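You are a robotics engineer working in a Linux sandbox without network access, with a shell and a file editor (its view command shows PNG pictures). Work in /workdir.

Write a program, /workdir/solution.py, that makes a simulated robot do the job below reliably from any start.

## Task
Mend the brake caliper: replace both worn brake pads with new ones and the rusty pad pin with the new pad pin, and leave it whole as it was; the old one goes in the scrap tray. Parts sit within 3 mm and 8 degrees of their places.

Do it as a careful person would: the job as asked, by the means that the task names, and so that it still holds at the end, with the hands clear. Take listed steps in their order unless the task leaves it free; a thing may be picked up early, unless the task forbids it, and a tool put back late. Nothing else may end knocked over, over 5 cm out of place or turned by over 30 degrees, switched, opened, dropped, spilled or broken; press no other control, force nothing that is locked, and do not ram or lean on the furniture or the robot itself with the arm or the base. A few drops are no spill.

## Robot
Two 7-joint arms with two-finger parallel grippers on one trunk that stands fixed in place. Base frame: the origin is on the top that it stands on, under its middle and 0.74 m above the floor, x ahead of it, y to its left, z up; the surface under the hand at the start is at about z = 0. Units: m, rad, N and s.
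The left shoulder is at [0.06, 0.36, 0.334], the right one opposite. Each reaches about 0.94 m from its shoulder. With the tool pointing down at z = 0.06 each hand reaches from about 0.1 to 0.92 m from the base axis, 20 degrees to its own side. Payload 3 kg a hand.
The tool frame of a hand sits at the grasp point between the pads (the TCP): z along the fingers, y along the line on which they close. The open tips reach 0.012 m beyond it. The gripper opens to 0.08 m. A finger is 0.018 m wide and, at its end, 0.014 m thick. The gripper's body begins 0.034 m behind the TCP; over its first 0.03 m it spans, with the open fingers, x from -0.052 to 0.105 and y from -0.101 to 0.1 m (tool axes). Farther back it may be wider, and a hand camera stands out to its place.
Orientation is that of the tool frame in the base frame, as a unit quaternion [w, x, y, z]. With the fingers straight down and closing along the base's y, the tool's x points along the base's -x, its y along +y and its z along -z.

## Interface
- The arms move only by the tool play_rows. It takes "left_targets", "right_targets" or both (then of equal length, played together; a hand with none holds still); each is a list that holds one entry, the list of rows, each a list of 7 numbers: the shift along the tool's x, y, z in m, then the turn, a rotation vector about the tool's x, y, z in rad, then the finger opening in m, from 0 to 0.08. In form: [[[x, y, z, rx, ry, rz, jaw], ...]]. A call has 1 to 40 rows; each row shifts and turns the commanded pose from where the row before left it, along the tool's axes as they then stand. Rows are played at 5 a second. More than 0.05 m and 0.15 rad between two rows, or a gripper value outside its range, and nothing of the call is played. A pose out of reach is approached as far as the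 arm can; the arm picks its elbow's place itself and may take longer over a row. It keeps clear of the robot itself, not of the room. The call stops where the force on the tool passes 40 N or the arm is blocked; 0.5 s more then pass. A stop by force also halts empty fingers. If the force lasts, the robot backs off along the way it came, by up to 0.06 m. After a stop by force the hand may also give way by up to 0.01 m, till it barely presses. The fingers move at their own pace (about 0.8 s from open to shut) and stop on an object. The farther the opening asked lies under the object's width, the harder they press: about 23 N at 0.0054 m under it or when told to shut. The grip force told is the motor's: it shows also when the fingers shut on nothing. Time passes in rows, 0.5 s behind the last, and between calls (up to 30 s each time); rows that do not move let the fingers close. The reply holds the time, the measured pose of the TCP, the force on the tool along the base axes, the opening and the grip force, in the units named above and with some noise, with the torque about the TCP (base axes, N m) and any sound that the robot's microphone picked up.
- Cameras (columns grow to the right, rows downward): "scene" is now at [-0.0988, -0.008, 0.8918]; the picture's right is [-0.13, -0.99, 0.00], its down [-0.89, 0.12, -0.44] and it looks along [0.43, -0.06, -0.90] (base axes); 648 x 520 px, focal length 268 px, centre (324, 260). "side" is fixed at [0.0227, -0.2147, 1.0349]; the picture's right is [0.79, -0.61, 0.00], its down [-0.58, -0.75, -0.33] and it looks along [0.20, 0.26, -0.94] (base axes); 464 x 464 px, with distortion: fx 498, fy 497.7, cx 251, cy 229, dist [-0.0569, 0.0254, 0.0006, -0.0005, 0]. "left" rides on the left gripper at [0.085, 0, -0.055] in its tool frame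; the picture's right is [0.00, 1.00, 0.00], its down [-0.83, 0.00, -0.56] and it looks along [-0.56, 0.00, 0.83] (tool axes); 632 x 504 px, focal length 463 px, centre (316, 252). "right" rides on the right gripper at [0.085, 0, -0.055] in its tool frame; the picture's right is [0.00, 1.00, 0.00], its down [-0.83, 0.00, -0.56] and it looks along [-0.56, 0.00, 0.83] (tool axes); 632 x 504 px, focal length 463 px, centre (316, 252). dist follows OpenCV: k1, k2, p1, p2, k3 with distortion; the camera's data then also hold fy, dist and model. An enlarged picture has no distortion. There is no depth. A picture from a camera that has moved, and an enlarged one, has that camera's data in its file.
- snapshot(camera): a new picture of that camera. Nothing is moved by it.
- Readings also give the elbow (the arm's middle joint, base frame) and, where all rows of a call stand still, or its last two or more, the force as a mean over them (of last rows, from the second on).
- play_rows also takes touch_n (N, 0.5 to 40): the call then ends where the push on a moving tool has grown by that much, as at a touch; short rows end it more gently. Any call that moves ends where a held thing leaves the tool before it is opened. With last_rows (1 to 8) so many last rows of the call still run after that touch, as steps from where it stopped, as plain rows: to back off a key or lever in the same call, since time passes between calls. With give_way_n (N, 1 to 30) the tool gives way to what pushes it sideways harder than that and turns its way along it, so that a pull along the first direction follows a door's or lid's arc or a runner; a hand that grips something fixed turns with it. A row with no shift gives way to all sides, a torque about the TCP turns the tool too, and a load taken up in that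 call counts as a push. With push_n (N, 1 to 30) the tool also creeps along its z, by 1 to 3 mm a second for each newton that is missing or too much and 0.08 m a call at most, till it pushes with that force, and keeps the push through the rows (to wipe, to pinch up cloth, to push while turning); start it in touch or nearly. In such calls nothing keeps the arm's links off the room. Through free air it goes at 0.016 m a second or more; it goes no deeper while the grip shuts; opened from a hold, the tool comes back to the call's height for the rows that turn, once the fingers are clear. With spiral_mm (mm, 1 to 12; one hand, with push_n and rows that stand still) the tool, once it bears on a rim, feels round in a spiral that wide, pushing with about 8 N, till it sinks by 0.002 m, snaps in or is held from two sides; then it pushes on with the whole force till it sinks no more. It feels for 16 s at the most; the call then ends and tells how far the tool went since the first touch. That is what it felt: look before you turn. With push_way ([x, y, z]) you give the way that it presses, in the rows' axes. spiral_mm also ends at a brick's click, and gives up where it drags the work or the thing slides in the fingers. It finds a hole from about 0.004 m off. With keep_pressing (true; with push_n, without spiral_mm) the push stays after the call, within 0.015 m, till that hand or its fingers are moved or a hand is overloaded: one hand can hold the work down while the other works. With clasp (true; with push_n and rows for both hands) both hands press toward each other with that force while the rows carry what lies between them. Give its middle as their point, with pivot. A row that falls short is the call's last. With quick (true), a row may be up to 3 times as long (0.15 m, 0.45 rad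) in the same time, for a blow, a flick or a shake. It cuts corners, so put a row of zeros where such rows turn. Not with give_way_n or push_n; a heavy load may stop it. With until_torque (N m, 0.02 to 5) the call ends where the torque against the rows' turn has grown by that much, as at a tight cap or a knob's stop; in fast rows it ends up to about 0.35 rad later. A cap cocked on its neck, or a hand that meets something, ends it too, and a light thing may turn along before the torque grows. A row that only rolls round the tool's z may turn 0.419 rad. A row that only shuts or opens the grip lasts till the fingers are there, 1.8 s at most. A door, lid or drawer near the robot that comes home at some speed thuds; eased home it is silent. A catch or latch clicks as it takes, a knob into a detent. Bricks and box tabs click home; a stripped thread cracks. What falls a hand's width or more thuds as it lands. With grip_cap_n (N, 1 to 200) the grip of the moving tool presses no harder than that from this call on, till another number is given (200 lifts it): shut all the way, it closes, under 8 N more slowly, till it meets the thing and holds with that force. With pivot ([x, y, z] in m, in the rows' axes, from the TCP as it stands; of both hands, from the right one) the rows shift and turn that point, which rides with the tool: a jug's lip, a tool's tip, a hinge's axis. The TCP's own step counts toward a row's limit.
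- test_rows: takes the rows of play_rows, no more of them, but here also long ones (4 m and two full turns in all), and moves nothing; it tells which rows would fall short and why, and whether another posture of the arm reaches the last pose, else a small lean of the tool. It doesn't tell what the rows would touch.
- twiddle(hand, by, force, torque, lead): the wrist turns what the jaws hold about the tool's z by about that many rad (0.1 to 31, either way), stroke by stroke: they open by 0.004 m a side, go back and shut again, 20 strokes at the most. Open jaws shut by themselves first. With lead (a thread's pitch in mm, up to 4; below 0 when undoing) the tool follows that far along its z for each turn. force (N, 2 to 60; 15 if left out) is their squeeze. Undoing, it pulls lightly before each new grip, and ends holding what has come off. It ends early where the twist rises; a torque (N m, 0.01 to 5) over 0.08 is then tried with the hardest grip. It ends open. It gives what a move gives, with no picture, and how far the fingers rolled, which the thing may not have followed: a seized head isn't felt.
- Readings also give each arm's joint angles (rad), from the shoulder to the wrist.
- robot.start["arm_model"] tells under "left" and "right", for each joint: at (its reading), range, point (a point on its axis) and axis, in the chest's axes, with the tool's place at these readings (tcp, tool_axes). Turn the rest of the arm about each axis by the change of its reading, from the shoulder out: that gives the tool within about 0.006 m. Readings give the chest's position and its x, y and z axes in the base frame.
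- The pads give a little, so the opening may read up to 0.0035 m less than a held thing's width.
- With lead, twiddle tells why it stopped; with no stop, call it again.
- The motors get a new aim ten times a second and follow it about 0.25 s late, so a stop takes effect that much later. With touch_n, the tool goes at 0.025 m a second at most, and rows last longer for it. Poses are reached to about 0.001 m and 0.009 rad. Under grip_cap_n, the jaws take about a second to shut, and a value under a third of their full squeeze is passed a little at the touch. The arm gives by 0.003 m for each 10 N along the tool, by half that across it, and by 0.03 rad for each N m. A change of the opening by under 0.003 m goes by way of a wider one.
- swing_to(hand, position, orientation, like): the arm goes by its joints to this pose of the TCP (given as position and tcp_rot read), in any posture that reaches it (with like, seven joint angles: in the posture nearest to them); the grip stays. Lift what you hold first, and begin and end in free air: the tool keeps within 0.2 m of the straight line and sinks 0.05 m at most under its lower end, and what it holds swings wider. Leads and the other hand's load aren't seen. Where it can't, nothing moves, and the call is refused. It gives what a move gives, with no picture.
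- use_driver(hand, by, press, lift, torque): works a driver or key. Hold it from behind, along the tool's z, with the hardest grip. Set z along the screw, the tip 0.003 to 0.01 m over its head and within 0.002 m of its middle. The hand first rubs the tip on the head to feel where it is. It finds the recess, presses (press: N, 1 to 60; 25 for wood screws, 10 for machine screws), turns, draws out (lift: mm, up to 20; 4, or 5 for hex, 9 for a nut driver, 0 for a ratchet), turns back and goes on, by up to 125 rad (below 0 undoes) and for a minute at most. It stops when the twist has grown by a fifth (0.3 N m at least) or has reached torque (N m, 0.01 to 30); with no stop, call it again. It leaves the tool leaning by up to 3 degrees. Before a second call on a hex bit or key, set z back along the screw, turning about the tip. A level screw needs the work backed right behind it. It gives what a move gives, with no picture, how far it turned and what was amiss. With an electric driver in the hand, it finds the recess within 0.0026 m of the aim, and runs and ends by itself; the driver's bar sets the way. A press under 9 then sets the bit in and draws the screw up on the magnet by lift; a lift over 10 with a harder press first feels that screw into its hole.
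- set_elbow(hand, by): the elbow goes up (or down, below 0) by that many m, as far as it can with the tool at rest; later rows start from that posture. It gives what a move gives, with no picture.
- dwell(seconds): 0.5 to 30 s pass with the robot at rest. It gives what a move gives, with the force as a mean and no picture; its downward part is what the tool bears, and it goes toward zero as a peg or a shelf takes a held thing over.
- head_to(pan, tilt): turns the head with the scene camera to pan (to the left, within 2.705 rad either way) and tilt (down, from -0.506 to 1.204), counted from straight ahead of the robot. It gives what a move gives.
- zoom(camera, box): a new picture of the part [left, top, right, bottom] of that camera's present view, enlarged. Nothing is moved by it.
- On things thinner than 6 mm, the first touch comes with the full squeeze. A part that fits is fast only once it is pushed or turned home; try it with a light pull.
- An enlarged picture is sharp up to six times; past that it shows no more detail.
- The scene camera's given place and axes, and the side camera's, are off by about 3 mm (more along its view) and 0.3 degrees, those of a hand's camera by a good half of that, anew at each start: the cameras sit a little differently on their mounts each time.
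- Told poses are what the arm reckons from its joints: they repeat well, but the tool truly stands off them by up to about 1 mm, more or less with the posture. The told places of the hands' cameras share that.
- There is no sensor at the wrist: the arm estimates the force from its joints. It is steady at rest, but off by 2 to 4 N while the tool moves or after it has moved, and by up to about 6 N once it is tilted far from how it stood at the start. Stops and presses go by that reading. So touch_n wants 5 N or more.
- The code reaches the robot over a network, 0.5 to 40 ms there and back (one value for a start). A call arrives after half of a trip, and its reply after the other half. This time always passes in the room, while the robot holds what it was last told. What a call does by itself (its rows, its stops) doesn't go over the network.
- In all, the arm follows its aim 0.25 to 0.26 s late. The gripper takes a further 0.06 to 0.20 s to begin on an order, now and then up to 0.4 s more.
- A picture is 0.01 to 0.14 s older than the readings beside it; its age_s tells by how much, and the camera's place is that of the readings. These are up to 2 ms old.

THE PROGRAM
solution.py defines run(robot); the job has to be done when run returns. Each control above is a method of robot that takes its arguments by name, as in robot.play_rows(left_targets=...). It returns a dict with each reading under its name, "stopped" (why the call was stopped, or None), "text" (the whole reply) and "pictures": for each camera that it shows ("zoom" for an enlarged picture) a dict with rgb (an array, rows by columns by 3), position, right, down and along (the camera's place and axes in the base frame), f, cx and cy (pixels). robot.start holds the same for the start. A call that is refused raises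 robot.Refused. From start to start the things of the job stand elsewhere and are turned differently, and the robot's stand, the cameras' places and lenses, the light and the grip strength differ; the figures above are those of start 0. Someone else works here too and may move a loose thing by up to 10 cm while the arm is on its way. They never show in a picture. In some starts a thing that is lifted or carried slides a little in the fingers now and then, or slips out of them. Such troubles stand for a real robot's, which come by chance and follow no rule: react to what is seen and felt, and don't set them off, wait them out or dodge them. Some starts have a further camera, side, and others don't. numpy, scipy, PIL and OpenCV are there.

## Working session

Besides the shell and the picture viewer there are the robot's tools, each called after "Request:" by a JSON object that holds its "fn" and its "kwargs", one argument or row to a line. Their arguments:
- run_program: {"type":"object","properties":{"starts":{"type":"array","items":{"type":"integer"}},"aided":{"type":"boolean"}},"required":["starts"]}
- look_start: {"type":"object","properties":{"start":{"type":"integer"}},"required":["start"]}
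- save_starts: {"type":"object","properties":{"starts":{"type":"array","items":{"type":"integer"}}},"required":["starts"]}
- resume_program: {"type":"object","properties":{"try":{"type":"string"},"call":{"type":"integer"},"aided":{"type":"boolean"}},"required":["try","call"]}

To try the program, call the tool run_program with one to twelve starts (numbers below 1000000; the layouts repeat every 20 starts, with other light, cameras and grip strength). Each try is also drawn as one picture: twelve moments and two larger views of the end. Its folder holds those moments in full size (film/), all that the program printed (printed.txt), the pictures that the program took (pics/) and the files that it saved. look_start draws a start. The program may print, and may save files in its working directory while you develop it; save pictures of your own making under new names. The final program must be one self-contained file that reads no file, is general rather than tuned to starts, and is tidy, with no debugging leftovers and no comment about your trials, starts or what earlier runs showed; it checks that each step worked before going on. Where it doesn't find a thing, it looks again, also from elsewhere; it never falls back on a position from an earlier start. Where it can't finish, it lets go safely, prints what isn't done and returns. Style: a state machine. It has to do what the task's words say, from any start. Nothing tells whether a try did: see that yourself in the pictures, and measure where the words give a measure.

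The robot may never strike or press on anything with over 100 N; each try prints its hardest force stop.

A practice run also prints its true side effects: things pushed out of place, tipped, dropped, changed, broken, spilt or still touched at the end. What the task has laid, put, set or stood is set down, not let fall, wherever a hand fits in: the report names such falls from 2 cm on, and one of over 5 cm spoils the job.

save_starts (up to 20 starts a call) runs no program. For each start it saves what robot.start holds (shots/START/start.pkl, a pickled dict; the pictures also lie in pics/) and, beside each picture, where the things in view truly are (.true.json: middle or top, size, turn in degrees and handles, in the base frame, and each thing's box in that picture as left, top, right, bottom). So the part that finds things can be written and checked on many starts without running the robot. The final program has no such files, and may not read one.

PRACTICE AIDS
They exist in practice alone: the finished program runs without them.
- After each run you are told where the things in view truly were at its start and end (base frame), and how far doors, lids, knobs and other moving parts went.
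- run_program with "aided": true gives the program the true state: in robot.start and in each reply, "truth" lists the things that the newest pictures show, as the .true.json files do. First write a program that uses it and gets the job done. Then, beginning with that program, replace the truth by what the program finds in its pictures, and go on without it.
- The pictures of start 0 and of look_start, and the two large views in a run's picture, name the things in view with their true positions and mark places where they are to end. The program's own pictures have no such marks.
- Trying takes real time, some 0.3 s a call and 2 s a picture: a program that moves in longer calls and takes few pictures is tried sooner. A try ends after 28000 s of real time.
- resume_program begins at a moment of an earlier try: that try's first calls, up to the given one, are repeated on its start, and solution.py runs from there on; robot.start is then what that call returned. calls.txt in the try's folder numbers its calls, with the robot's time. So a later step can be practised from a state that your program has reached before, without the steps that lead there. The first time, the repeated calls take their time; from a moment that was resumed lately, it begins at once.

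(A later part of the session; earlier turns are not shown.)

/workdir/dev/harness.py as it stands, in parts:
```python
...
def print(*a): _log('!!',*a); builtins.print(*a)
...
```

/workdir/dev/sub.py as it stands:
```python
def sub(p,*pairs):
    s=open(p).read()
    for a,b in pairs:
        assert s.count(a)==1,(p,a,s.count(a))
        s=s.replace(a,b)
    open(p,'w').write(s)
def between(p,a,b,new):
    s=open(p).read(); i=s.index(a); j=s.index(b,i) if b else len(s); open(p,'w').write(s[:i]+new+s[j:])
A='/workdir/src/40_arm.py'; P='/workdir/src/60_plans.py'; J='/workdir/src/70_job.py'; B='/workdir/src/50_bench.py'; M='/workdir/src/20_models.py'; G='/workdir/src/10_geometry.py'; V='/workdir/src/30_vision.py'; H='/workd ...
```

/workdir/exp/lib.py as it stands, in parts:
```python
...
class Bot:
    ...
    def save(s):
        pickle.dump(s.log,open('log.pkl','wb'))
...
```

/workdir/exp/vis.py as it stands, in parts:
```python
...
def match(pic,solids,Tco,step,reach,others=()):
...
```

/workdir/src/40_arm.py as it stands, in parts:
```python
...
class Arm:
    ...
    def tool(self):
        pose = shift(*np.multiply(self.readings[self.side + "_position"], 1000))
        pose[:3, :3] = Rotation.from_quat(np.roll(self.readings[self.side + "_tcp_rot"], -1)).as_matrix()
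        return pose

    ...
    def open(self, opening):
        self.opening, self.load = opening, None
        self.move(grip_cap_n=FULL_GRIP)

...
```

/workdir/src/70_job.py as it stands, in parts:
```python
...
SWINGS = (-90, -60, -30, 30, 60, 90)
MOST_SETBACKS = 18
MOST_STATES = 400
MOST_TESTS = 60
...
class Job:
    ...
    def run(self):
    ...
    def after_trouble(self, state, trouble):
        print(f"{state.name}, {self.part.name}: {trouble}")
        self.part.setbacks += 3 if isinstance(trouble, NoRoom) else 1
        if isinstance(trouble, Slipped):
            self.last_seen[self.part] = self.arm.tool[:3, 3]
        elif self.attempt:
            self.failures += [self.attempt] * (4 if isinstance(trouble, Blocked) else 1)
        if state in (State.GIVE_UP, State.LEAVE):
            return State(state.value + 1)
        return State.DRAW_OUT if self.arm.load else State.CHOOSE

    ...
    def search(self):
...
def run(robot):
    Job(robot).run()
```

```bash
cd /workdir && ls runs/054_start123/pics | grep -v json | awk '{printf "%s ", $0}' | fold -w 220; echo; awk '{printf "%s:%s%s ", $1,int($2),substr($4,1,1)}' runs/054_start123/calls.txt | cut -c1500- | fold -w 220
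```

```text
000_left.png 000_right.png 000_scene.png 000_side.png 006_left.png 015_right.png 021_right.png 022_right.png 023_zoom.png 024_right.png 025_zoom.png 026_right.png 027_zoom.png 033_right.png 034_zoom.png 040_right.png 041
_zoom.png 047_zoom.png 053_zoom.png 064_zoom.png 070_right.png 072_zoom.png 083_right.png 084_zoom.png 085_zoom.png 092_zoom.png 093_zoom.png 104_zoom.png 111_right.png 113_zoom.png 126_right.png 127_zoom.png 128_zoom.pn
g 134_zoom.png 135_zoom.png 145_zoom.png 151_right.png 154_zoom.png 164_right.png 165_zoom.png 166_zoom.png 171_zoom.png 172_zoom.png 178_right.png 179_zoom.png 184_zoom.png 185_zoom.png 186_zoom.png 187_zoom.png 188_zoo
m.png 189_zoom.png 190_zoom.png 191_zoom.png 201_zoom.png 206_zoom.png 207_zoom.png 217_zoom.png 223_zoom.png 224_zoom.png 236_left.png 237_zoom.png 238_zoom.png 247_zoom.png 248_zoom.png 258_zoom.png 266_zoom.png 267_zo
om.png 272_right.png 273_zoom.png 278_zoom.png 279_zoom.png 280_zoom.png 281_zoom.png 282_zoom.png 283_zoom.png 284_zoom.png 285_zoom.png 286_zoom.png 287_zoom.png 289_zoom.png 290_zoom.png 295_zoom.png 301_zoom.png 302_
zoom.png 311_zoom.png 318_zoom.png 323_zoom.png 328_right.png 329_zoom.png 336_zoom.png 345_zoom.png 346_zoom.png 352_right.png 353_zoom.png 358_zoom.png 359_zoom.png 360_zoom.png 361_zoom.png 362_zoom.png 363_zoom.png 3
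64_zoom.png 365_zoom.png 370_zoom.png 379_zoom.png 393_zoom.png 394_zoom.png 399_left.png 400_zoom.png 405_zoom.png 406_zoom.png 407_zoom.png 408_zoom.png 409_zoom.png 410_zoom.png 411_zoom.png 412_zoom.png 418_zoom.png 
423_zoom.png 433_left.png 439_left.png 448_zoom.png 449_zoom.png 455_left.png 456_zoom.png 461_zoom.png 462_zoom.png 463_zoom.png 464_zoom.png 465_zoom.png 466_zoom.png 467_zoom.png 468_zoom.png 473_zoom.png 478_zoom.png
 492_zoom.png 493_zoom.png 498_left.png 499_zoom.png 504_zoom.png 505_zoom.png 506_zoom.png 507_zoom.png 508_zoom.png 509_zoom.png 510_zoom.png 511_zoom.png 517_zoom.png 522_zoom.png 531_left.png 541_zoom.png 542_zoom.pn
g 547_left.png 548_zoom.png 553_zoom.png 554_zoom.png 555_zoom.png 556_zoom.png 557_zoom.png 558_zoom.png 559_zoom.png 560_zoom.png 565_zoom.png 574_zoom.png 583_zoom.png 591_zoom.png 592_zoom.png 597_right.png 598_zoom.
png 603_zoom.png 604_zoom.png 605_zoom.png 606_zoom.png 607_zoom.png 612_zoom.png 617_zoom.png 630_zoom.png 631_zoom.png 636_right.png 637_zoom.png 642_zoom.png 643_zoom.png 644_zoom.png 645_zoom.png 646_zoom.png 647_zoo
m.png 648_zoom.png 649_zoom.png 654_zoom.png 660_zoom.png 669_right.png 675_zoom.png 684_zoom.png 685_zoom.png 690_right.png 691_zoom.png 697_zoom.png 698_zoom.png 699_zoom.png 700_zoom.png 701_zoom.png 702_zoom.png 703_
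zoom.png 708_zoom.png 713_zoom.png 726_zoom.png 727_zoom.png 733_right.png 734_zoom.png 739_zoom.png 740_zoom.png 741_zoom.png 742_zoom.png 743_zoom.png 744_zoom.png 745_zoom.png 746_zoom.png 751_zoom.png 756_zoom.png 76
5_zoom.png 772_zoom.png 781_zoom.png 782_zoom.png 787_right.png 788_zoom.png 793_zoom.png 794_zoom.png 795_zoom.png 796_zoom.png 797_zoom.png 798_zoom.png 799_zoom.png 800_zoom.png 805_zoom.png 
233p 190:234p 191:234p 192:234z 193:235z 194:236p 195:237p 196:243p 197:244p 198:246p 199:247p 200:247t 201:249p 202:250p 203:251p 204:251s 205:251z 206:251z 207:260p 208:263s 209:267s 210:267t 211:271p 212:273p 213:274p
 214:274z 215:274z 216:275p 217:278p 218:280p 219:280p 220:281p 221:283p 222:286p 223:287p 224:287z 225:287t 226:292p 227:293t 228:300p 229:301p 230:302p 231:302z 232:302z 233:302t 234:305p 235:306p 236:307p 237:307s 238
:307z 239:307t 240:309p 241:310p 242:310p 243:310z 244:312z 245:313z 246:313z 247:313z 248:315z 249:315z 250:315z 251:315z 252:317z 253:317z 254:317z 255:318t 256:323p 257:324p 258:325p 259:325z 260:338t 261:343p 262:344
p 263:344p 264:344z 265:344z 266:346p 267:348p 268:350p 269:351p 270:352p 271:354p 272:355p 273:356p 274:356z 275:358t 276:359p 277:363p 278:363p 279:364p 280:364z 281:365p 282:367p 283:370p 284:370p 285:370z 286:371t 28
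7:373p 288:373p 289:374p 290:374s 291:375z 292:377t 293:378p 294:382p 295:382p 296:383p 297:383z 298:386p 299:388p 300:389p 301:392p 302:392t 303:394p 304:395p 305:395p 306:395z 307:396z 308:396t 309:399p 310:400p 311:40
1p 312:401s 313:401z 314:401t 315:405p 316:406p 317:406p 318:406z 319:408z 320:408z 321:408z 322:408z 323:409z 324:409z 325:409z 326:409t 327:414p 328:415p 329:416p 330:416z 331:425p 332:428s 333:432s 334:432t 335:436p 3
36:439p 337:440p 338:440z 339:441p 340:444p 341:445p 342:446p 343:447p 344:449p 345:451p 346:453p 347:453t 348:455p 349:456p 350:456p 351:456z 352:457z 353:457t 354:460p 355:461p 356:462p 357:462s 358:462z 359:462t 360:4
66p 361:466p 362:467p 363:467z 364:469z 365:469z 366:469z 367:469z 368:469z 369:470z 370:470z 371:470t 372:477p 373:478p 374:479p 375:479z 376:480t 377:486p 378:489p 379:490p 380:490z 381:491p 382:494p 383:495p 384:496p 
385:497p 386:499p 387:502p 388:503p 389:503s 390:506t 391:508p 392:511p 393:512p 394:513p 395:513s 396:516p 397:517p 398:518p 399:522p 400:522t 401:523p 402:524p 403:525p 404:525z 405:525z 406:525t 407:528p 408:529p 409:
529p 410:530s 411:530z 412:530t 413:533p 414:534p 415:535p 416:535z 417:536z 418:536z 419:537z 420:537z 421:537z 422:537z 423:537z 424:538t 425:543p 426:544p 427:544p 428:544z 429:547t 430:552p 431:555p 432:556p 433:556z
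 434:558p 435:560p 436:562p 437:563p 438:564p 439:566p 440:568p 441:570p 442:570t 443:571p 444:572p 445:573p 446:573z 447:573z 448:573t 449:576p 450:577p 451:578p 452:578s 453:578z 454:578t 455:582p 456:582p 457:583p 458
:583z 459:585z 460:585z 461:585z 462:585z 463:585z 464:585z 465:586z 466:586t 467:588p 468:588p 469:589p 470:589z 471:590t 472:591p 473:594p 474:595p 475:595z 476:596p 477:599p 478:600p 479:602p 480:603p 481:605p 482:608
p 483:609p 484:609s 485:612t 486:617p 487:621p 488:624p 489:624t 490:631p 491:632p 492:632p 493:632z 494:633z 495:633t 496:636p 497:637p 498:637p 499:637s 500:638z 501:638t 502:641p 503:642p 504:642p 505:642z 506:644z 50
7:644z 508:644z 509:644z 510:645z 511:645z 512:645z 513:645t 514:647p 515:648p 516:648p 517:648z 518:655p 519:660s 520:664s 521:664t 522:667p 523:670p 524:670p 525:670z 526:672p 527:674p 528:676p 529:677p 530:677p 531:67
9p 532:683p 533:683p 534:683z 535:683t 536:688p 537:688t 538:691p 539:692p 540:693p 541:693z 542:693z 543:693t 544:697p 545:698p 546:698p 547:698s 548:699z 549:699t 550:702p 551:703p 552:704p 553:704z 554:706z 555:706z 5
56:706z 557:706z 558:706t 559:708p 560:709p 561:709p 562:710z 563:714t 564:717p 565:720p 566:720p 567:720z 568:722p 569:725p 570:726p 571:728p 572:728p 573:731p 574:734p 575:734t 576:736p 577:737p 578:737p 579:737z 580:7
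38z 581:738t 582:741p 583:742p 584:742p 585:742s 586:743z 587:743t 588:746p 589:746p 590:747p 591:747z 592:749z 593:749z 594:749z 595:750z 596:750z 597:750z 598:750z 599:750t 600:756p 601:756p 602:757p 603:757z 604:759t 
605:765p 606:768p 607:768p 608:768z 609:770p 610:772p 611:774p 612:775p 613:776p 614:778p 615:781p 616:782p 617:782s 618:783t 619:785p 620:789p 621:789p 622:790p 623:790z 624:793p 625:795p 626:796p 627:799p 628:799t 629:
801p 630:802p 631:803p 632:803z 633:803z 634:803t 635:806p 636:807p 637:807p 638:807s 639:808z 640:808t 641:811p 642:812p 643:812p 644:812z 645:814z 646:814z 647:814z 648:814z 649:814z 650:815z 651:815t 652:820p 653:821p
 654:822p 655:822z 656:823t 657:829p 658:832p 659:832p 660:832z 661:834p 662:837p 663:838p 664:839p 665:840p 666:842p 667:844p 668:846p 669:846t 670:848p 671:849p 672:849p 673:849z 674:850z 675:850t 676:853p 677:854p 678
:854p 679:854s 680:855z 681:855t 682:858p 683:859p 684:859p 685:859z 686:861z 687:861z 688:861z 689:861z 690:862z 691:862z 692:862z 693:863t 694:868p 695:869p 696:869p 697:869z 698:871t 699:876p 700:879p 701:880p 702:880
z 703:881p 704:884p 705:885p 706:886p 707:887p 708:889p 709:892p 710:893p 711:893z 712:894t 713:896p 714:900p 715:900p 716:901p 717:901z 718:904p 719:906p 720:907p 721:910p 722:910t 723:912p 724:913p 725:914p 726:914z 72
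7:914z 728:914t 729:917p 730:918p 731:919p 732:919s 733:919z 734:919t 735:922p 736:923p 737:923p 738:923z 739:925z 740:925z 741:925z 742:926z 743:926z 744:926z 745:926z 746:926t 747:933p 748:934p 749:934p 750:934z 751:94
1p 752:944s 
```

```bash
cd /workdir && cp solution.py tmp/solution_054.py && mkdir -p tmp/src_054 && cp src/*.py tmp/src_054/ && cat dev/mk.sh dev/lg.sh dev/ev.sh; cat runs/054_start123/pics/$(ls runs/054_start123/pics | grep json | sed -n 100p)
```

```text
#!/bin/sh
cd /workdir && cat src/*.py dev/harness.py "$@" > solution.py && python3 -c "import solution"
#!/bin/sh
# lg.sh run 'from-pattern' nlines
sed -n "/$2/,\$p" /workdir/runs/$1/log.txt | head -${3:-40} | sed -e 's/np.float64//g; s/the holder of the new parts //; s/the caliper //; s/the scrap tray //; s/way \[0. 0. 1.\] //; s/grip None onward False //; s/  */ /g; s/\[ /[/g; s/{.grip_cap_n.: 200.0}/G/; s/-> //; s/ cpu 0\.[01]$//' | cut -c1-${4:-200}
#!/bin/sh
# ev.sh RUN [n]: the events of a run
grep -E "DROP|!!|find_part|SET_ASIDE|Error" /workdir/runs/$1/log.txt | sed -e 's/np.float64//g; s/  */ /g; s/ d \[[^]]*\]//; s/the //g; s/find_part //; s/-> //' | cut -c1-170 | head -${2:-30}
{"position": [0.3013, -0.1494, 0.4741], "right": [0.0021, 1.0, 0.0001], "down": [0.9973, -0.0021, 0.0741], "along": [0.0741, -0.0, -0.9973], "f": 2162.6, "cx": 257.7, "cy": 420.0, "age_s": 0.123}
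```

```bash
cd /workdir && dev/mk.sh && python3 - <<'E'
from PIL import Image, ImageDraw
names="258_zoom 295_zoom 311_zoom 336_zoom 379_zoom 418_zoom 423_zoom 433_left 473_zoom 478_zoom 517_zoom 522_zoom 531_left 565_zoom 574_zoom 583_zoom 612_zoom 617_zoom 654_zoom 660_zoom 669_right 708_zoom 713_zoom 751_zoom 756_zoom 765_zoom 772_zoom 805_zoom".split()
W,H=280,223
im=Image.new('RGB',(W*6,H*5))
for i,n in enumerate(names):
    p=Image.open(f'runs/054_start123/pics/{n}.png').convert('RGB').resize((W,H)); ImageDraw.Draw(p).text((3,3),n,fill='yellow'); im.paste(p,(i%6*W,i//6*H))
im.save('dev/out.png')
E
```

```text
(no output)
```

View /workdir/dev/out.png

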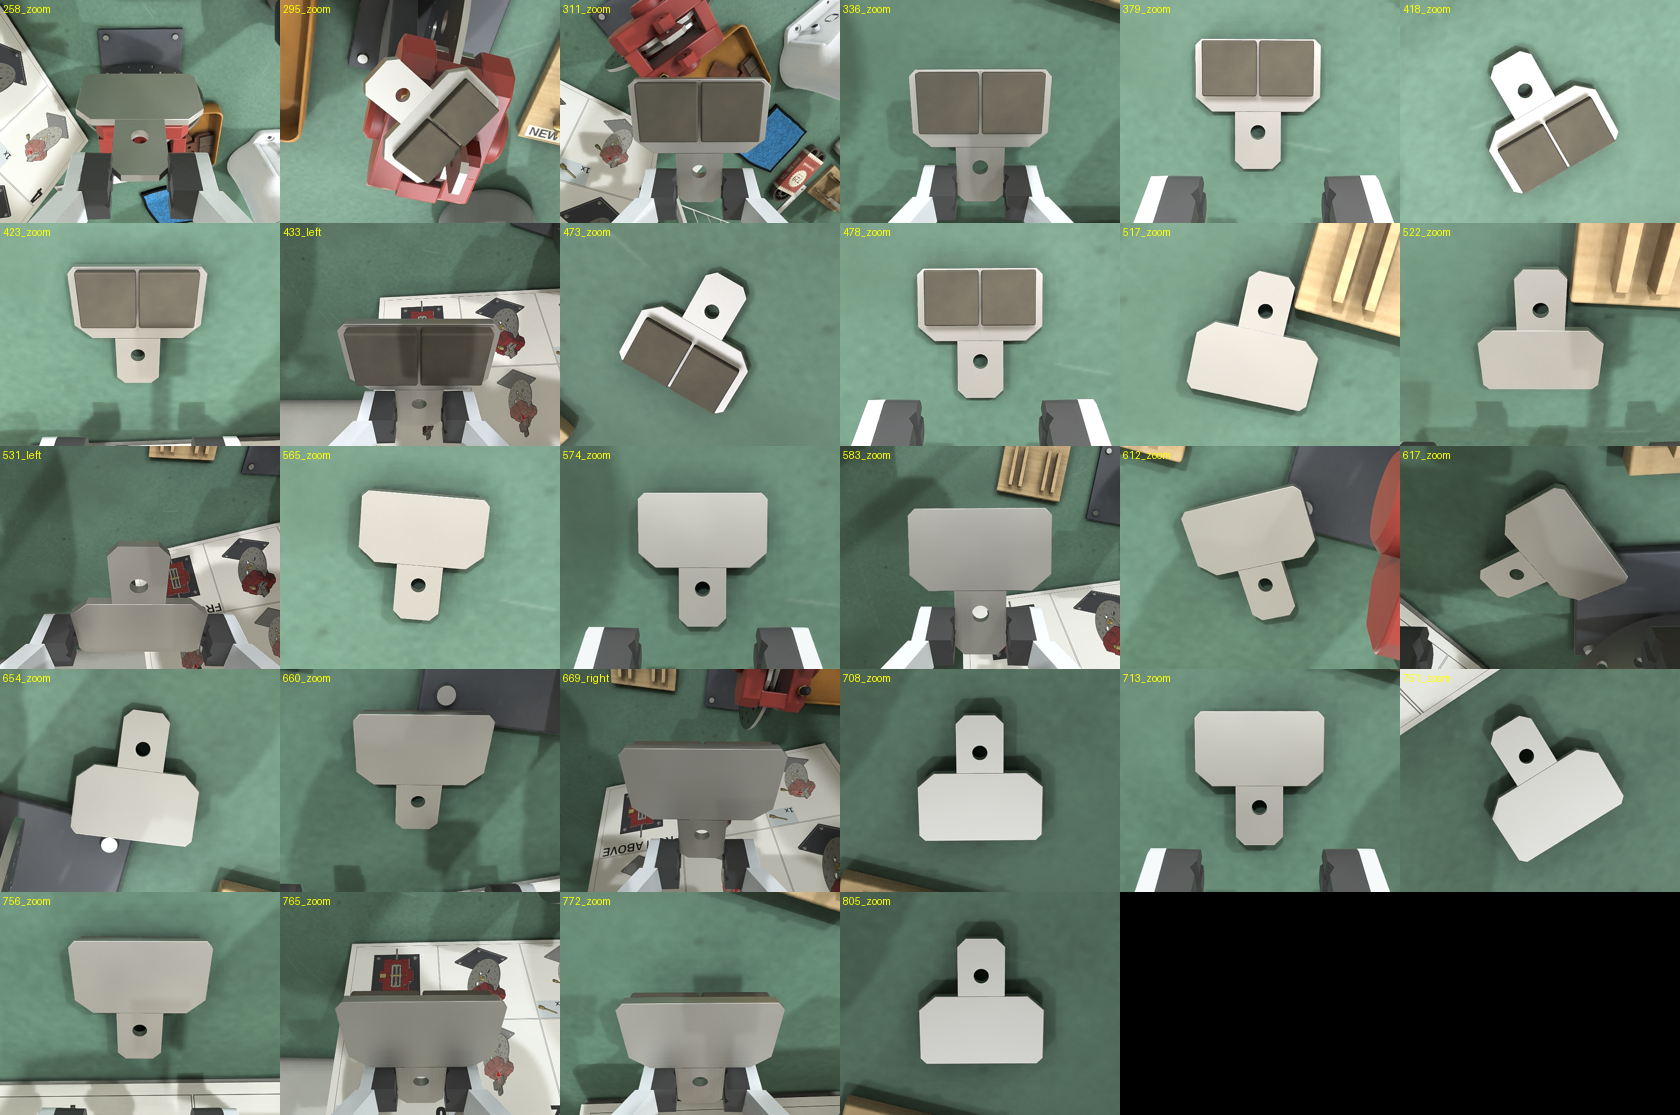

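Request:
{"fn": "run_program", "kwargs": {
  "starts": [123,114]
}}

```text
start 123: the program ran to its end; ended at 441 s after 355 calls; force stops 0; side effects: none; picture: runs/055_start123/film.png
truly, at the start (base frame, m): new brake pad middle [0.19, -0.114, 0.044], turned -105.0 degrees; new brake pad middle [0.203, -0.066, 0.044], turned -105.0 degrees; new pad pin middle [0.136, -0.075, 0.027], turned 25.0 degrees; worn brake pad middle [0.233, 0.053, 0.168], turned -105.0 degrees; worn brake pad middle [0.237, 0.067, 0.168], turned 75.0 degrees; rusty pad pin middle [0.233, 0.054, 0.181], turned -105.0 degrees; scrap tray top [0.225, 0.222, 0.004], turned -102.0 degrees; brake leaflet middle [0.483, -0.004, 0.133], turned -87.0 degrees
truly, at the end (base frame, m): new brake pad middle [0.234, 0.053, 0.168], turned -105.0 degrees; new brake pad middle [0.237, 0.067, 0.168], turned 75.0 degrees; new pad pin middle [0.233, 0.054, 0.181], turned -8.0 degrees; worn brake pad middle [0.255, 0.206, 0.009], turned 24.0 degrees; worn brake pad middle [0.185, 0.262, 0.012], turned -14.0 degrees; rusty pad pin middle [0.231, 0.262, 0.009], turned -93.0 degrees; scrap tray top [0.225, 0.222, 0.004], turned -102.0 degrees
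FIT_PAD, the first new pad: it caught on its way into the caliper
Done: the new pads and the new pin are in the caliper, the old ones in the scrap tray.

start 114: the program ran to its end; ended at 417 s after 375 calls; force stops 0; side effects: none; picture: runs/055_start114/film.png
truly, at the start (base frame, m): new brake pad middle [0.173, -0.075, 0.044], turned -113.0 degrees; new brake pad middle [0.193, -0.029, 0.044], turned -113.0 degrees; new pad pin middle [0.124, -0.029, 0.027], turned 18.0 degrees; worn brake pad middle [0.233, 0.103, 0.168], turned -105.0 degrees; worn brake pad middle [0.237, 0.117, 0.168], turned 75.0 degrees; rusty pad pin middle [0.233, 0.104, 0.181], turned -105.0 degrees; scrap tray top [0.31, 0.263, 0.004], turned -94.0 degrees; brake leaflet middle [0.541, 0.064, 0.133], turned -83.0 degrees
truly, at the end (base frame, m): new brake pad middle [0.234, 0.103, 0.168], turned -105.0 degrees; new brake pad middle [0.237, 0.117, 0.168], turned 75.0 degrees; new pad pin middle [0.233, 0.104, 0.181], turned -11.0 degrees; worn brake pad middle [0.345, 0.235, 0.009], turned -6.0 degrees; worn brake pad middle [0.271, 0.266, 0.009], turned -18.0 degrees; rusty pad pin middle [0.316, 0.304, 0.009], turned -98.0 degrees; scrap tray top [0.31, 0.263, 0.004], turned -94.0 degrees
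Done: the new pads and the new pin are in the caliper, the old ones in the scrap tray.
```

```bash
cd /workdir && cat > dev/slipstat.py <<'E'
import glob,re,collections,sys
rows=[]
for f in sorted(glob.glob('runs/*/log.txt')):
    n=int(f.split('/')[1][:3])
    if n<int(sys.argv[1]): continue
    L=open(f).read().split('\n'); cur=None; st=None; plan=None; run=[]
    for l in L:
        m=re.match(r'\[(\d+)s call (\d+)\] (\w+) (.*) \d+MB',l) or re.match(r'\[(\d+)s call (\d+)\] (\w+) (.*)',l)
        if m:
            st=m[3]; part=m[4]
            if st=='DRAW_OUT' and (cur is None or cur['done']) and plan:
                cur=dict(run=f.split('/')[1],t=int(m[1]),part=part,plan=plan,res='ok',done=False); run.append(cur)
            if st in('APPROACH','SEARCH') and cur: cur['done']=True
        if st=='APPROACH' and 'plan' in l and 'grip (' in l:
            l2=l.replace('np.float64(','').replace('np.True_','True').replace('np.False_','False')
            g=re.search(r'at \[\s*([-\d.]+)\s+([-\d.]+)\s+([-\d.]+)\s*\].*slant (\d+).*grip \(([\d.]+)\)?, ([\d.]+)\)?, (\w+)',l2)
            plan=g and (float(g[3]),int(g[4]),float(g[5]),round(float(g[6]),2))
        if cur and not cur['done']:
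            if 'DROP' in l: cur['res']='inj'
            if 'slipped out' in l and cur['res']=='ok': cur['res']='slip@'+st
    anyslip=any(c['res'].startswith('slip') for c in run)
    for c in run: c['slipstart']=anyslip
    rows+=run
S=collections.defaultdict(lambda:[0,0,0])
for c in rows:
    if c['res']=='inj': continue
    z,sl,w,co=c['plan']
    kind=('pin' if 'pin' in c['part'] else 'pad',('new' if 'new' in c['part'] else 'old'),'caliper' if z>150 else 'holder' if z>24 else 'table', round(w) if w in (12,22,60,5,9) else 'other', 'slant>40' if sl>40 else 'steep')
    S[kind][0]+=1; S[kind][1]+=c['slipstart']; S[kind][2]+=c['res'].startswith('slip')
for k in sorted(S,key=str): print(k,'grips %d, in tries with a slip %d, slipped %d'%tuple(S[k]))
for c in rows:
    if c['res'].startswith('slip'): print(c['run'],c['t'],c['part'],c['plan'],c['res'])
E
python3 dev/slipstat.py 28
```

```text
('pad', 'new', 'caliper', 22, 'steep') grips 1, in tries with a slip 0, slipped 0
('pad', 'new', 'holder', 'other', 'steep') grips 12, in tries with a slip 5, slipped 1
('pad', 'new', 'holder', 22, 'steep') grips 161, in tries with a slip 37, slipped 8
('pad', 'new', 'table', 'other', 'steep') grips 1, in tries with a slip 1, slipped 0
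('pad', 'new', 'table', 22, 'slant>40') grips 1, in tries with a slip 0, slipped 0
('pad', 'new', 'table', 22, 'steep') grips 21, in tries with a slip 14, slipped 4
('pad', 'new', 'table', 60, 'steep') grips 2, in tries with a slip 2, slipped 0
('pad', 'old', 'caliper', 22, 'steep') grips 175, in tries with a slip 44, slipped 4
('pad', 'old', 'holder', 22, 'steep') grips 2, in tries with a slip 1, slipped 0
('pin', 'new', 'caliper', 12, 'steep') grips 2, in tries with a slip 0, slipped 0
('pin', 'new', 'holder', 'other', 'steep') grips 19, in tries with a slip 7, slipped 3
('pin', 'new', 'holder', 12, 'steep') grips 62, in tries with a slip 12, slipped 5
('pin', 'new', 'table', 'other', 'slant>40') grips 1, in tries with a slip 1, slipped 0
('pin', 'new', 'table', 'other', 'steep') grips 3, in tries with a slip 2, slipped 1
('pin', 'new', 'table', 12, 'steep') grips 23, in tries with a slip 9, slipped 2
('pin', 'new', 'table', 5, 'steep') grips 1, in tries with a slip 0, slipped 0
('pin', 'old', 'caliper', 12, 'steep') grips 82, in tries with a slip 18, slipped 1
('pin', 'old', 'holder', 12, 'slant>40') grips 1, in tries with a slip 0, slipped 0
('pin', 'old', 'table', 'other', 'steep') grips 3, in tries with a slip 1, slipped 0
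('pin', 'old', 'table', 12, 'steep') grips 6, in tries with a slip 2, slipped 0
030_start12 331 the new pin (34.2, 0, 12.0, 0.0) slip@DRAW_OUT
030_start12 394 the new pin (12.9, 10, 12.0, 2.0) slip@FIT_PIN
031_start18 242 the second new pad (73.7, 15, 22.0, 0.0) slip@DRAW_OUT
031_start18 299 the second new pad (73.4, 16, 22.0, 0.0) slip@DRAW_OUT
036_start8 245 the second new pad (74.6, 0, 22.0, 0.0) slip@DRAW_OUT
036_start9 3480 the first new pad (23.7, 32, 22.0, 2.12) slip@FIT_PAD
037_start7 649 the first new pad (20.1, 30, 22.0, 2.12) slip@SET_ASIDE
037_start7 873 the first new pad (19.7, 30, 22.0, 2.12) slip@FIT_PAD
038_start26 240 the second new pad (73.5, 30, 22.0, 0.0) slip@DRAW_OUT
038_start26 314 the second new pad (71.3, 9, 34.7, 5.0) slip@DRAW_OUT
039_start31 217 the second worn pad (197.3, 0, 22.0, 0.0) slip@DRAW_OUT
039_start33 109 the first worn pad (197.3, 0, 22.0, 0.0) slip@DRAW_OUT
039_start36 220 the second new pad (73.5, 0, 22.0, 0.0) slip@FIT_PAD
039_start36 350 the second new pad (20.0, 30, 22.0, 2.12) slip@DRAW_OUT
039_start38 517 the new pin (34.8, 0, 12.0, 0.0) slip@FIT_PIN
039_start38 582 the new pin (15.2, 26, 17.85106280700695, 6.8) slip@SET_ASIDE
039_start40 341 the new pin (34.2, 16, 63.4, 4.0) slip@DRAW_OUT
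039_start40 469 the new pin (36.5, 4, 63.4, 4.0) slip@DRAW_OUT
045_start18 305 the new pin (34.4, 0, 12.0, 0.0) slip@DRAW_OUT
046_start47 205 the first new pad (73.2, 0, 22.0, 0.0) slip@FIT_PAD
046_start50 243 the second new pad (74.1, 15, 22.0, 0.0) slip@DRAW_OUT
047_start51 318 the new pin (34.4, 30, 63.4, 4.0) slip@DRAW_OUT
047_start56 52 the rusty pin (189.2, 15, 12.0, 1.0) slip@DRAW_OUT
047_start57 216 the first new pad (72.6, 15, 22.0, 0.0) slip@DRAW_OUT
047_start61 298 the new pin (35.7, 15, 12.0, 2.0) slip@DRAW_OUT
047_start61 489 the new pin (14.3, 4, 12.0, 0.0) slip@DRAW_OUT
048_start64 142 the second worn pad (197.2, 0, 22.0, 0.0) slip@DRAW_OUT
048_start64 366 the new pin (34.8, 0, 12.0, 0.0) slip@DRAW_OUT
048_start65 110 the first worn pad (197.2, 0, 22.0, 0.0) slip@DRAW_OUT
```

```bash
cd /workdir && dev/lg.sh 055_start123 'FIT_PAD the first' 40 210
```

```text
[234s call 188] FIT_PAD the first new pad 264MB
 plan left cost 1.2+0.0 at [232.9 52.3 197.6] head 75 slant 0 roll 1 strain 0.0 route 0.3 step 0 tests 1
 confirm CALIPER True w 0.62 m 0.63 v 0.98 pic [53] d [-1. -0.5 -1.1 -0. 0. -0. ] at [234.7 60.9 181.5]
 see_load [-2. 0. -15. -0.6 0.4 -180. ] PAD True w 0.64 m 0.65 v 1.00 pic [54] d [0.1 -0. -0.1 -0.1 -0. -0.1] at [233.2 50.2 257.1]
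 l 243.9 {'touch_n': 14.0} p [232.2 51.4 226.6] F [-0.4 -0.6 -1. ] gap 21.6 24.7 ['TOUCH']
!! FIT_PAD, the first new pad: it caught on its way into the caliper
[244s call 197] DRAW_OUT the first new pad 264MB
 l 246.7 {'touch_n': 30.0} p [232.5 51.3 266.7] F [0. -1.4 -2.2] gap 21.6 24.7 []
 see_load [-0.9 0.1 -17.7 5.2 0.8 -179.7] PAD True w 0.65 m 0.65 v 0.99 pic [55] d [-1. -0. -2.8 -0.3 3.8 0.3] at [232.6 50.7 282.7]
[248s call 202] FIT_PAD the first new pad 264MB
 plan left cost 1.6+0.0 at [203.5 7.7 320. ] head 60 slant 19 roll 3 strain 0.0 route 0.3 step 0 tests 1 cpu 0.2
 hunt_fixture CALIPER True w 0.53 m 0.53 v 1.00 pic [57] d [0. 0.1 0.3 -0. -0. -0. ] at [235. 60.5 182.2] cpu 0.8
 plan left cost 1.9+0.0 at [233. 53.2 199.8] head 75 slant 3 roll -2 strain 0.0 route 0.3 step 0 tests 1
 confirm CALIPER True w 0.63 m 0.63 v 0.98 pic [58] d [-0.3 -0.3 -0.7 -0. 0. -0. ] at [234.8 60.8 181.5]
 see_load [-1.2 0.1 -17.9 5.5 1. -179.8] PAD True w 0.65 m 0.65 v 1.00 pic [59] d [0.3 -0. -0.2 -0.1 0.2 -0.2] at [232.4 50.8 256.5]
 l 264.6 {'touch_n': 14.0} p [233.2 52.8 199.5] F [-5.5 1. 5.6] gap 21.6 25.1 []
 l 266.4 G p [233.1 52.8 199.5] F [0.4 -1.3 0.5] gap 33.6 0.0 []
 plan left cost 2.4+0.0 at [211.7 21.8 309.7] head 60 slant 30 roll 5 strain 0.0 route 0.3 step 0 tests 1 cpu 0.2
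 hunt_fixture CALIPER True w 0.55 m 0.55 v 1.00 pic [61] d [0. -0. 0.2 0. -0. 0. ] at [234.4 60.1 182.2] cpu 0.7
 confirm the first new pad PAD True w 0.48 m 0.49 v 0.87 pic [62] d [-0.5 0.7 0.4 0.1 0.1 -0.2] at [232.7 51.2 183.1]
[273s call 227] APPROACH the second new pad 264MB
 plan right cost 3.8+0.0 at [202.4 -66.1 73.2] head -106 slant 0 roll -35 strain 0.4 route 0.3 step 0 grip (22.0, (0.0), True) onward True tests 1 cpu 3.2
 confirm HOLDER True w 0.64 m 0.69 v 0.63 pic [63] d [-0. 1. 0.6 0. -0. 0.1] at [172.7 -83.2 0.8]
 confirm the second new pad PAD True w 0.70 m 0.72 v 0.79 pic [64] d [0. -0. 0.2 0.1 0.8 0.1] at [202.8 -68.3 58.5]
[296s call 236] GRASP the second new pad 264MB
 r 300.4 {'touch_n': 12.0} p [203.1 -66.7 77.8] F [0.3 -0.3 -1.3] gap 33.8 0.0 []
 r 301.7 {'touch_n': 12.0} p [203. -66.7 73.2] F [-0.1 0.6 -1.4] gap 33.8 0.0 []
 r 302.8 G p [203.1 -66.7 73.2] F [-0.8 1.4 0.4] gap 21.6 25.2 []
[303s call 240] DRAW_OUT the second new pad 264MB
 r 305.7 {'touch_n': 30.0} p [203.4 -66.1 112.8] F [1.5 0.9 -2.4] gap 21.6 25.1 []
 see_load [2.1 0.1 -14.6 0.2 -0.4 -0.3] PAD True w 0.66 m 0.66 v 1.00 pic [65] d [0.3 -0.1 0. -0.1 -0.3 -0. ] at [203.4 -68.4 284.7]
[309s call 245] FIT_PAD the second new pad 264MB
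 plan right cost 1.2+0.0 at [236.4 67.4 196.9] head 75 slant 0 roll 142 strain 0.0 route 0.3 step 0 tests 1
 confirm CALIPER True w 0.58 m 0.60 v 0.77 pic [66] d [-2.1 0.4 0.4 -0. 0.1 -0. ] at [235.4 62. 182.6]
 see_load [1.9 0. -17.5 0.2 -0.8 -0.2] PAD True w 0.64 m 0.64 v 1.00 pic [67] d [-0.5 -0. -3.1 0. -0.6 -0. ] at [237.3 69.6 253.9]
 r 324.6 {'touch_n': 14.0} p [237.6 69.6 200.3] F [0.1 1.3 0.1] gap 21.6 24.6 []
 r 325.5 G p [237.6 69.5 199.3] F [1.7 0.1 -0.6] gap 33.6 0.0 []
 plan right cost 2.7+0.0 at [194.3 37.2 305.5] head 30 slant 30 roll 69 strain 0.0 route 0.3 step 0 tests 1 cpu 0.3
 hunt_fixture CALIPER True w 0.44 m 0.44 v 1.00 pic [69] d [-0.1 -0. 0.4 -0. -0. -0.1] at [235.3 61. 183.6] cpu 0.7
 confirm the second new pad PAD True w 0.44 m 0.45 v 0.87 pic [70] d [-0.2 -0.1 0. 0.6 -0.4 -0.1] at [237.8 69.9 184.1]
```

```bash
cd /workdir/dev && python3 - <<'E'
from sub import *
sub(J,("MOST_SETBACKS = 18\nMOST_STATES = 400","MOST_SETBACKS = 30\nMOST_STATES = 600"),
("""        self.part.setbacks += 3 if isinstance(trouble, NoRoom) else 1
        if isinstance(trouble, Slipped):
            self.last_seen[self.part] = self.arm.tool[:3, 3]
        elif self.attempt:
            self.failures += [self.attempt] * (4 if isinstance(trouble, Blocked) else 1)
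""","""        if isinstance(trouble, Slipped):
            self.last_seen[self.part] = self.arm.tool[:3, 3]
        else:
            self.part.setbacks += 4 if isinstance(trouble, (NoRoom, Blocked)) else 1
            if self.attempt:
                self.failures += [self.attempt] * (4 if isinstance(trouble, Blocked) else 1)
"""))
E
cd /workdir; cat dev/state.py; cat dev/x_state.py | cut -c1-200 | head -20; grep -n "APPROACH the second new pad" -A3 runs/055_start123/log.txt | cut -c1-160
```

```text
# state.py RUN PIC PART [x y]: writes dev/x_state.py for a resume with that part missing
import sys,pickle,numpy as np
P,F=pickle.load(open(f'/workdir/runs/{sys.argv[1]}/log.pkl','rb')); d=P[int(sys.argv[2])]
open('/workdir/dev/x_state.py','w').write(f'''
_BENCH={[None if p is None else p.tolist() for p in d['bench']]}
def _prepare(job,robot):
    for a in job.arms: a.parked=abs(a.tool[1,3])>600
    busy=[a for a in job.arms if not a.parked]
    survey=job.survey
    def again():
        for a in busy: a.park()
        r=survey()
        for t,p in zip(job.bench.things,_BENCH): t.pose=None if p is None else np.array(p)
        job.stock_taken=True; part=job.bench.parts[{sys.argv[3]}]; part.pose=None; job.last_seen[part]=np.array([{sys.argv[4]},{sys.argv[5]},0.])
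        return r
    job.survey=again
''')

_BENCH=[[[1.0, 0.0, 0.0, 0.0], [0.0, 1.0, 0.0, 0.0], [0.0, 0.0, 1.0, 0.0], [0.0, 0.0, 0.0, 1.0]], [[-0.029631572768523923, 0.9995608885381938, 0.0, 397.6103667258204], [-0.9995608885381938, -0.0296315
def _prepare(job,robot):
    for a in job.arms: a.parked=abs(a.tool[1,3])>600
    busy=[a for a in job.arms if not a.parked]
    survey=job.survey
    def again():
        for a in busy: a.park()
        r=survey()
        for t,p in zip(job.bench.things,_BENCH): t.pose=None if p is None else np.array(p)
        job.stock_taken=True; part=job.bench.parts[5]; part.pose=None; job.last_seen[part]=np.array([214,-222,0.])
        return r
    job.survey=again
117:[273s call 227] APPROACH the second new pad 264MB
118-    plan right cost 3.8+0.0 at [202.4 -66.1  73.2] head -106 slant 0 roll -35 strain 0.4 route 0.3 step 0 grip (22.0, np.float64(0.0), True) onward True tes
119-    confirm the holder of the new parts HOLDER -> True w 0.64 m 0.69 v 0.63 pic [63] d [-0.   1.   0.6  0.  -0.   0.1] at [172.7 -83.2   0.8] cpu 0.0
120-    confirm the second new pad PAD -> True w 0.70 m 0.72 v 0.79 pic [64] d [ 0.  -0.   0.2  0.1  0.8  0.1] at [202.8 -68.3  58.5] cpu 0.0
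```

```bash
cd /workdir && python3 dev/state.py 055_start123 63 4 300 -120 && dev/mk.sh dev/x_state.py
```

```text
(no output)
```

Request:
{"fn": "resume_program", "kwargs": {
  "try": "054_start123",
  "call": 752
}}

```text
start 123: the program ran to its end; ended at 1409 s after 357 calls; force stops 0; side effects: none; picture: runs/056_start123/film.png
truly, at the start (base frame, m): new brake pad middle [0.19, -0.114, 0.044], turned -105.0 degrees; new brake pad middle [0.203, -0.066, 0.044], turned -105.0 degrees; new pad pin middle [0.136, -0.075, 0.027], turned 25.0 degrees; worn brake pad middle [0.233, 0.053, 0.168], turned -105.0 degrees; worn brake pad middle [0.237, 0.067, 0.168], turned 75.0 degrees; rusty pad pin middle [0.233, 0.054, 0.181], turned -105.0 degrees; scrap tray top [0.225, 0.222, 0.004], turned -102.0 degrees; brake leaflet middle [0.483, -0.004, 0.133], turned -87.0 degrees
truly, at the end (base frame, m): new brake pad middle [0.233, 0.054, 0.168], turned -105.0 degrees; new brake pad middle [0.236, 0.067, 0.168], turned 75.0 degrees; new pad pin middle [0.233, 0.054, 0.181], turned -23.0 degrees; worn brake pad middle [0.225, 0.223, 0.009], turned 47.0 degrees; worn brake pad middle [0.183, 0.261, 0.014], turned -11.0 degrees; rusty pad pin middle [0.232, 0.258, 0.009], turned -70.0 degrees; scrap tray top [0.225, 0.222, 0.004], turned -102.0 degrees
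FIT_PAD, the second new pad: it slipped out of the fingers
FIT_PAD, the second new pad: it slipped out of the fingers
Done: the new pads and the new pin are in the caliper, the old ones in the scrap tray.
```

```bash
cd /workdir && dev/lg.sh 056_start123 'APPROACH the second new' 140 200 | grep -v "hunt_fixture\|route 0.3 step 0 tests\|hunt_part" | head -95
```

```text
[1003s call 59] APPROACH the second new pad 260MB
 plan right cost 12.2+1.9 at [323.1 -118.9 19.7] head -180 slant 30 roll -64 strain 2.7 route 0.3 step 0 grip (22.0, (2.125), True) onward True tests 1 cpu 1.8
 confirm the second new pad PAD True w 0.76 m 0.76 v 1.00 pic [23] d [1.1 0.5 -1.3 0. -0.8 0.4] at [314.5 -119.5 7.8]
[1014s call 64] GRASP the second new pad 260MB
 r 1018.7 {'touch_n': 12.0} p [322.4 -119.3 24. ] F [-1.6 2.5 -0.4] gap 33.6 0.0 []
 r 1020.0 {'touch_n': 12.0} p [321.9 -119.5 20.1] F [-1. 2.1 -1.4] gap 33.6 0.0 []
 r 1020.9 G p [322. -119.5 20.1] F [-0.7 2.4 -0.7] gap 21.4 24.8 []
[1021s call 68] DRAW_OUT the second new pad 260MB
 r 1023.8 {'touch_n': 30.0} p [322.6 -119.8 59.9] F [0.1 3.9 -5.7] gap 21.4 24.9 []
 r 1026.7 {} p [321.8 -118.9 300.3] F [1.1 3.3 -5.5] gap 21.4 24.8 []
 see_load [0.3 0. -14.2 -0. -60.7 0.3] PAD True w 0.74 m 0.75 v 0.91 pic [24] d [0.9 0.1 -0. -0.1 -0.5 0.1] at [314.3 -119. 287.7]
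[1027s call 73] FIT_PAD the second new pad 260MB
 r 1031.6 {} p [301.5 -37.6 299.5] F [2.5 2.1 -0.9] gap 0.0 19.3 ['heard: thud', 'stopped in row 18 (right hand): the held thing left the tool; the commanded pose is now the measured one']
!! FIT_PAD, the second new pad: it slipped out of the fingers
[1032s call 75] SEARCH the second new pad 260MB
 find_part the second new pad true [] PAD True w 0.73 m 0.73 v 1.00 pic [36] d [-1. 0.2 0.6 0. 0.7 -0.8] at [300.1 -19.7 6. ] cpu 3.2
[1052s call 103] APPROACH the second new pad 260MB
 plan right cost 35.0+2.0 at [286.8 -48.9 14.2] head -114 slant 15 roll 31 strain 3.1 route 0.3 step 0 grip (60.0, 4.0, False) onward False tests 1 cpu 2.1
 confirm the second new pad PAD True w 0.71 m 0.71 v 1.00 pic [37] d [1.2 1.2 -1.2 -0.2 0. -0.1] at [300.4 -21.2 7.9]
[1061s call 108] GRASP the second new pad 260MB
 r 1065.1 {'touch_n': 12.0} p [287.9 -48.4 17.5] F [1.4 0.6 -2.1] gap 72.0 0.1 []
 r 1066.5 {'touch_n': 12.0} p [288. -48.5 14.7] F [-0.3 1.6 4.7] gap 71.8 0.1 []
 r 1068.3 G p [287.6 -48.4 14.7] F [-1.4 -0.4 6.5] gap 59.6 25.2 []
[1068s call 112] DRAW_OUT the second new pad 260MB
 r 1069.0 G p [287.7 -48.7 14.7] F [-1.4 -1.4 10. ] gap 59.6 24.5 []
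 r 1071.2 {'touch_n': 30.0} p [287.7 -48.2 52.6] F [1.7 0. -3.1] gap 59.6 25.1 []
 see_load [-27.9 -0.1 -14.8 0.3 -105.5 0.2] PAD True w 0.62 m 0.62 v 0.99 pic [38] d [0.8 -0.7 -0.4 0.1 -0.2 -0.1] at [300.6 -21.7 292.3]
[1075s call 117] FIT_PAD the second new pad 260MB
 no plan; tests 0
[1075s call 117] SET_ASIDE the second new pad 260MB
 see_load [-27.8 -0.2 -14.8 0.4 -105.7 0.1] PAD True w 0.71 m 0.71 v 0.96 pic [39] d [0. -0.1 -0.1 -0. -0.1 -0.1] at [427.1 -343. 42.1]
 r 1117.4 {'touch_n': 12.0} p [413.4 -318.5 25.8] F [2.1 1.7 -3.3] gap 59.6 25.2 []
 r 1118.7 {'touch_n': 12.0} p [413.4 -318.4 22.2] F [1.7 1. -1.9] gap 59.6 24.6 []
 r 1119.6 G p [413.5 -318.5 20.9] F [0.3 1.2 -1.1] gap 72.5 0.1 []
[1123s call 127] SEARCH the second new pad 260MB
 find_part the second new pad true [] PAD True w 0.71 m 0.71 v 1.00 pic [52] d [0.4 -1. 0.9 0.2 -0.2 0.3] at [426.6 -340.5 7.3] cpu 2.9
[1145s call 156] APPROACH the second new pad 260MB
 plan right cost 11.1+0.0 at [430.3 -346.7 15.6] head 120 slant 30 roll -72 strain 0.0 route 0.3 step 0 grip (22.0, (1.05), True) onward True tests 1 cpu 2.4
 confirm the second new pad PAD True w 0.81 m 0.81 v 1.00 pic [53] d [0.9 0. -0.4 -0.1 -1.2 0.2] at [426.5 -340.1 7.8]
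[1154s call 161] GRASP the second new pad 260MB
 r 1158.0 {'touch_n': 12.0} p [430.4 -346.6 19.7] F [-0.1 2.6 -2.7] gap 33.6 0.0 []
 r 1159.4 {'touch_n': 12.0} p [430.3 -346.9 15.6] F [0.3 2.7 -0.2] gap 33.6 0.1 []
 r 1160.5 G p [430.3 -346.9 15.6] F [-1.1 2. -1.4] gap 21.6 24.8 []
[1160s call 165] DRAW_OUT the second new pad 260MB
 r 1163.3 {'touch_n': 30.0} p [430.2 -346.9 55.4] F [1.2 2.5 -3.6] gap 21.6 25.7 []
 see_load [2.9 0.1 -10.4 0.2 -61. 0.4] PAD True w 0.76 m 0.76 v 0.98 pic [54] d [0.9 0.1 -0. 0.2 -0.9 0.4] at [426.5 -340.2 292.8]
[1167s call 170] FIT_PAD the second new pad 260MB
 r 1170.9 {} p [427.6 -210.2 300.3] F [1.2 1.8 -0.5] gap 0.0 19.7 ['heard: thud', 'stopped in row 15 (right hand): the held thing left the tool; the commanded pose is now the measured one']
!! FIT_PAD, the second new pad: it slipped out of the fingers
[1171s call 172] SEARCH the second new pad 260MB
 find_part the second new pad true [] PAD True w 0.75 m 0.75 v 1.00 pic [67] d [-0.5 1.4 0.4 0.3 0.6 0.8] at [363. -240.9 6.6] cpu 3.0
[1199s call 203] APPROACH the second new pad 260MB
 plan right cost 31.5+3.9 at [367.1 -230.8 13.4] head -112 slant 0 roll 0 strain 0.0 route 0.3 step 0 grip (22.0, (0.0), True) onward False tests 1 cpu 3.2
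 confirm the second new pad PAD True w 0.71 m 0.71 v 1.00 pic [68] d [1.3 0.1 -0.1 -0.2 -0.2 -0.3] at [363. -241.1 8.2]
[1208s call 208] GRASP the second new pad 260MB
 r 1211.8 {'touch_n': 12.0} p [367.6 -230.5 16.5] F [1.2 0.6 -1.9] gap 34.0 0.1 []
 r 1213.2 {'touch_n': 12.0} p [367.9 -230.4 12.8] F [0.3 0.7 -1.9] gap 34.0 0.0 []
 r 1214.3 G p [368. -230.4 12.9] F [0.7 0.5 -1.4] gap 21.9 25.0 []
[1214s call 212] DRAW_OUT the second new pad 260MB
 r 1217.1 {'touch_n': 30.0} p [367.4 -230.5 52.6] F [1.9 0.6 -2.1] gap 21.9 25.2 []
 see_load [11.7 -0. -4.8 -0.5 -90.2 -0.1] PAD True w 0.63 m 0.63 v 1.00 pic [69] d [1.2 0.5 -0.6 -0.5 -0.1 0.2] at [362.6 -241.4 294.5]
[1221s call 217] FIT_PAD the second new pad 260MB
 no plan; tests 0
[1221s call 217] SET_ASIDE the second new pad 260MB
 see_load [11.7 -0. -4.8 -0.4 -90.1 -0.3] PAD True w 0.67 m 0.67 v 1.00 pic [70] d [0. 0. 0. -0.1 0.1 -0.3] at [426.4 -312.1 42.4]
 r 1239.0 {'touch_n': 12.0} p [432.1 -322.3 16. ] F [2. -1. -2.1] gap 21.9 24.9 []
 r 1240.3 {'touch_n': 12.0} p [432.2 -322.5 13.1] F [-0.6 1.1 0.3] gap 21.9 24.5 []
 r 1241.3 G p [432.4 -322.3 13. ] F [-0.5 0.6 1.5] gap 33.6 0.1 []
[1245s call 227] SEARCH the second new pad 260MB
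 find_part the second new pad true [] PAD True w 0.75 m 0.75 v 1.00 pic [83] d [1.5 0.7 0.9 0.1 -0.2 -0.3] at [426. -313.8 8.4] cpu 2.8
[1268s call 256] APPROACH the second new pad 260MB
 plan right cost 11.1+0.0 at [430. -319.8 15.7] head 120 slant 30 roll -73 strain 0.1 route 0.3 step 0 grip (22.0, (1.05), True) onward True tests 1 cpu 2.3
 confirm the second new pad PAD True w 0.82 m 0.82 v 1.00 pic [84] d [0.6 -0.4 -0.2 -0.3 -1.3 -0.1] at [426.7 -313.2 7.6]
[1277s call 261] GRASP the second new pad 260MB
 r 1281.3 {'touch_n': 12.0} p [431. -320. 20.2] F [0.1 0.6 -1.3] gap 33.8 0.2 []
 r 1282.7 {'touch_n': 12.0} p [430.8 -319.9 16. ] F [-1.3 0.4 -1.4] gap 33.8 0.0 []
 r 1283.6 G p [430.9 -319.9 16. ] F [-1.8 0.6 -0.8] gap 21.6 24.8 []
[1284s call 265] DRAW_OUT the second new pad 260MB
 r 1286.4 {'touch_n': 30.0} p [430.8 -320.4 55.7] F [-0.8 1.2 -4.1] gap 21.6 24.8 []
 see_load [2.8 0.1 -11.2 0.2 -60.8 0.5] PAD True w 0.77 m 0.78 v 0.96 pic [85] d [0.8 -0.3 -0.3 0.3 -0.9 0.3] at [426.2 -313.6 292.3]
[1290s call 270] FIT_PAD the second new pad 260MB
 confirm CALIPER False w 0.32 m 0.73 v 0.09 pic [86] d [-3.2 0.5 -0.6 0.1 0.1 -0.2] at [235.8 63.1 181.6]
 see_load [2.4 0. -12.1 -0. -56.4 0.6] PAD True w 0.77 m 0.78 v 0.98 pic [87] d [-1. -0. -0.1 -0.1 4.4 0.2] at [237.7 67.9 268.3]
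 r 1309.4 {'touch_n': 14.0} p [239.1 77.5 201.8] F [2.9 5.3 -3.5] gap 21.6 24.8 []
 r 1310.5 G p [239.1 77.5 201.6] F [0.6 3.5 -2.8] gap 33.8 0.1 []
 confirm the second new pad PAD True w 0.47 m 0.47 v 1.00 pic [90] d [-0.3 0.6 0.1 0.4 -0.2 -0.1] at [236.9 70.2 183.6]
[1326s call 291] APPROACH the new pin 260MB
 plan left cost 2.0+0.0 at [128. -101.7 34.8] head 75 slant 15 roll 28 strain 0.9 route 0.3 step 0 grip (12.0, 0, True) onward True tests 1 cpu 4.1
 confirm HOLDER True w 0.71 m 0.72 v 0.95 pic [91] d [0.8 -0.5 -0.6 -0. 0. -0.3] at [171.9 -83.1 0.4]
 confirm the new pin PIN True w 0.74 m 0.74 v 1.00 pic [92] d [0.1 0.1 -0.6 -0. -0.1 0. ] at [130.7 -89.5 26.3]
[1349s call 300] GRASP the new pin 260MB
 l 1353.4 {'touch_n': 12.0} p [127.5 -102.5 37. ] F [0.2 -2.7 0.5] gap 23.9 0.1 []
 l 1354.7 {'touch_n': 12.0} p [127.5 -102.4 33.4] F [1.3 -1.8 -0.5] gap 23.9 0.0 []
 l 1355.7 G p [127.5 -102.4 33.3] F [1.2 -2. -0.6] gap 11.0 24.7 []
[1356s call 304] DRAW_OUT the new pin 260MB
```

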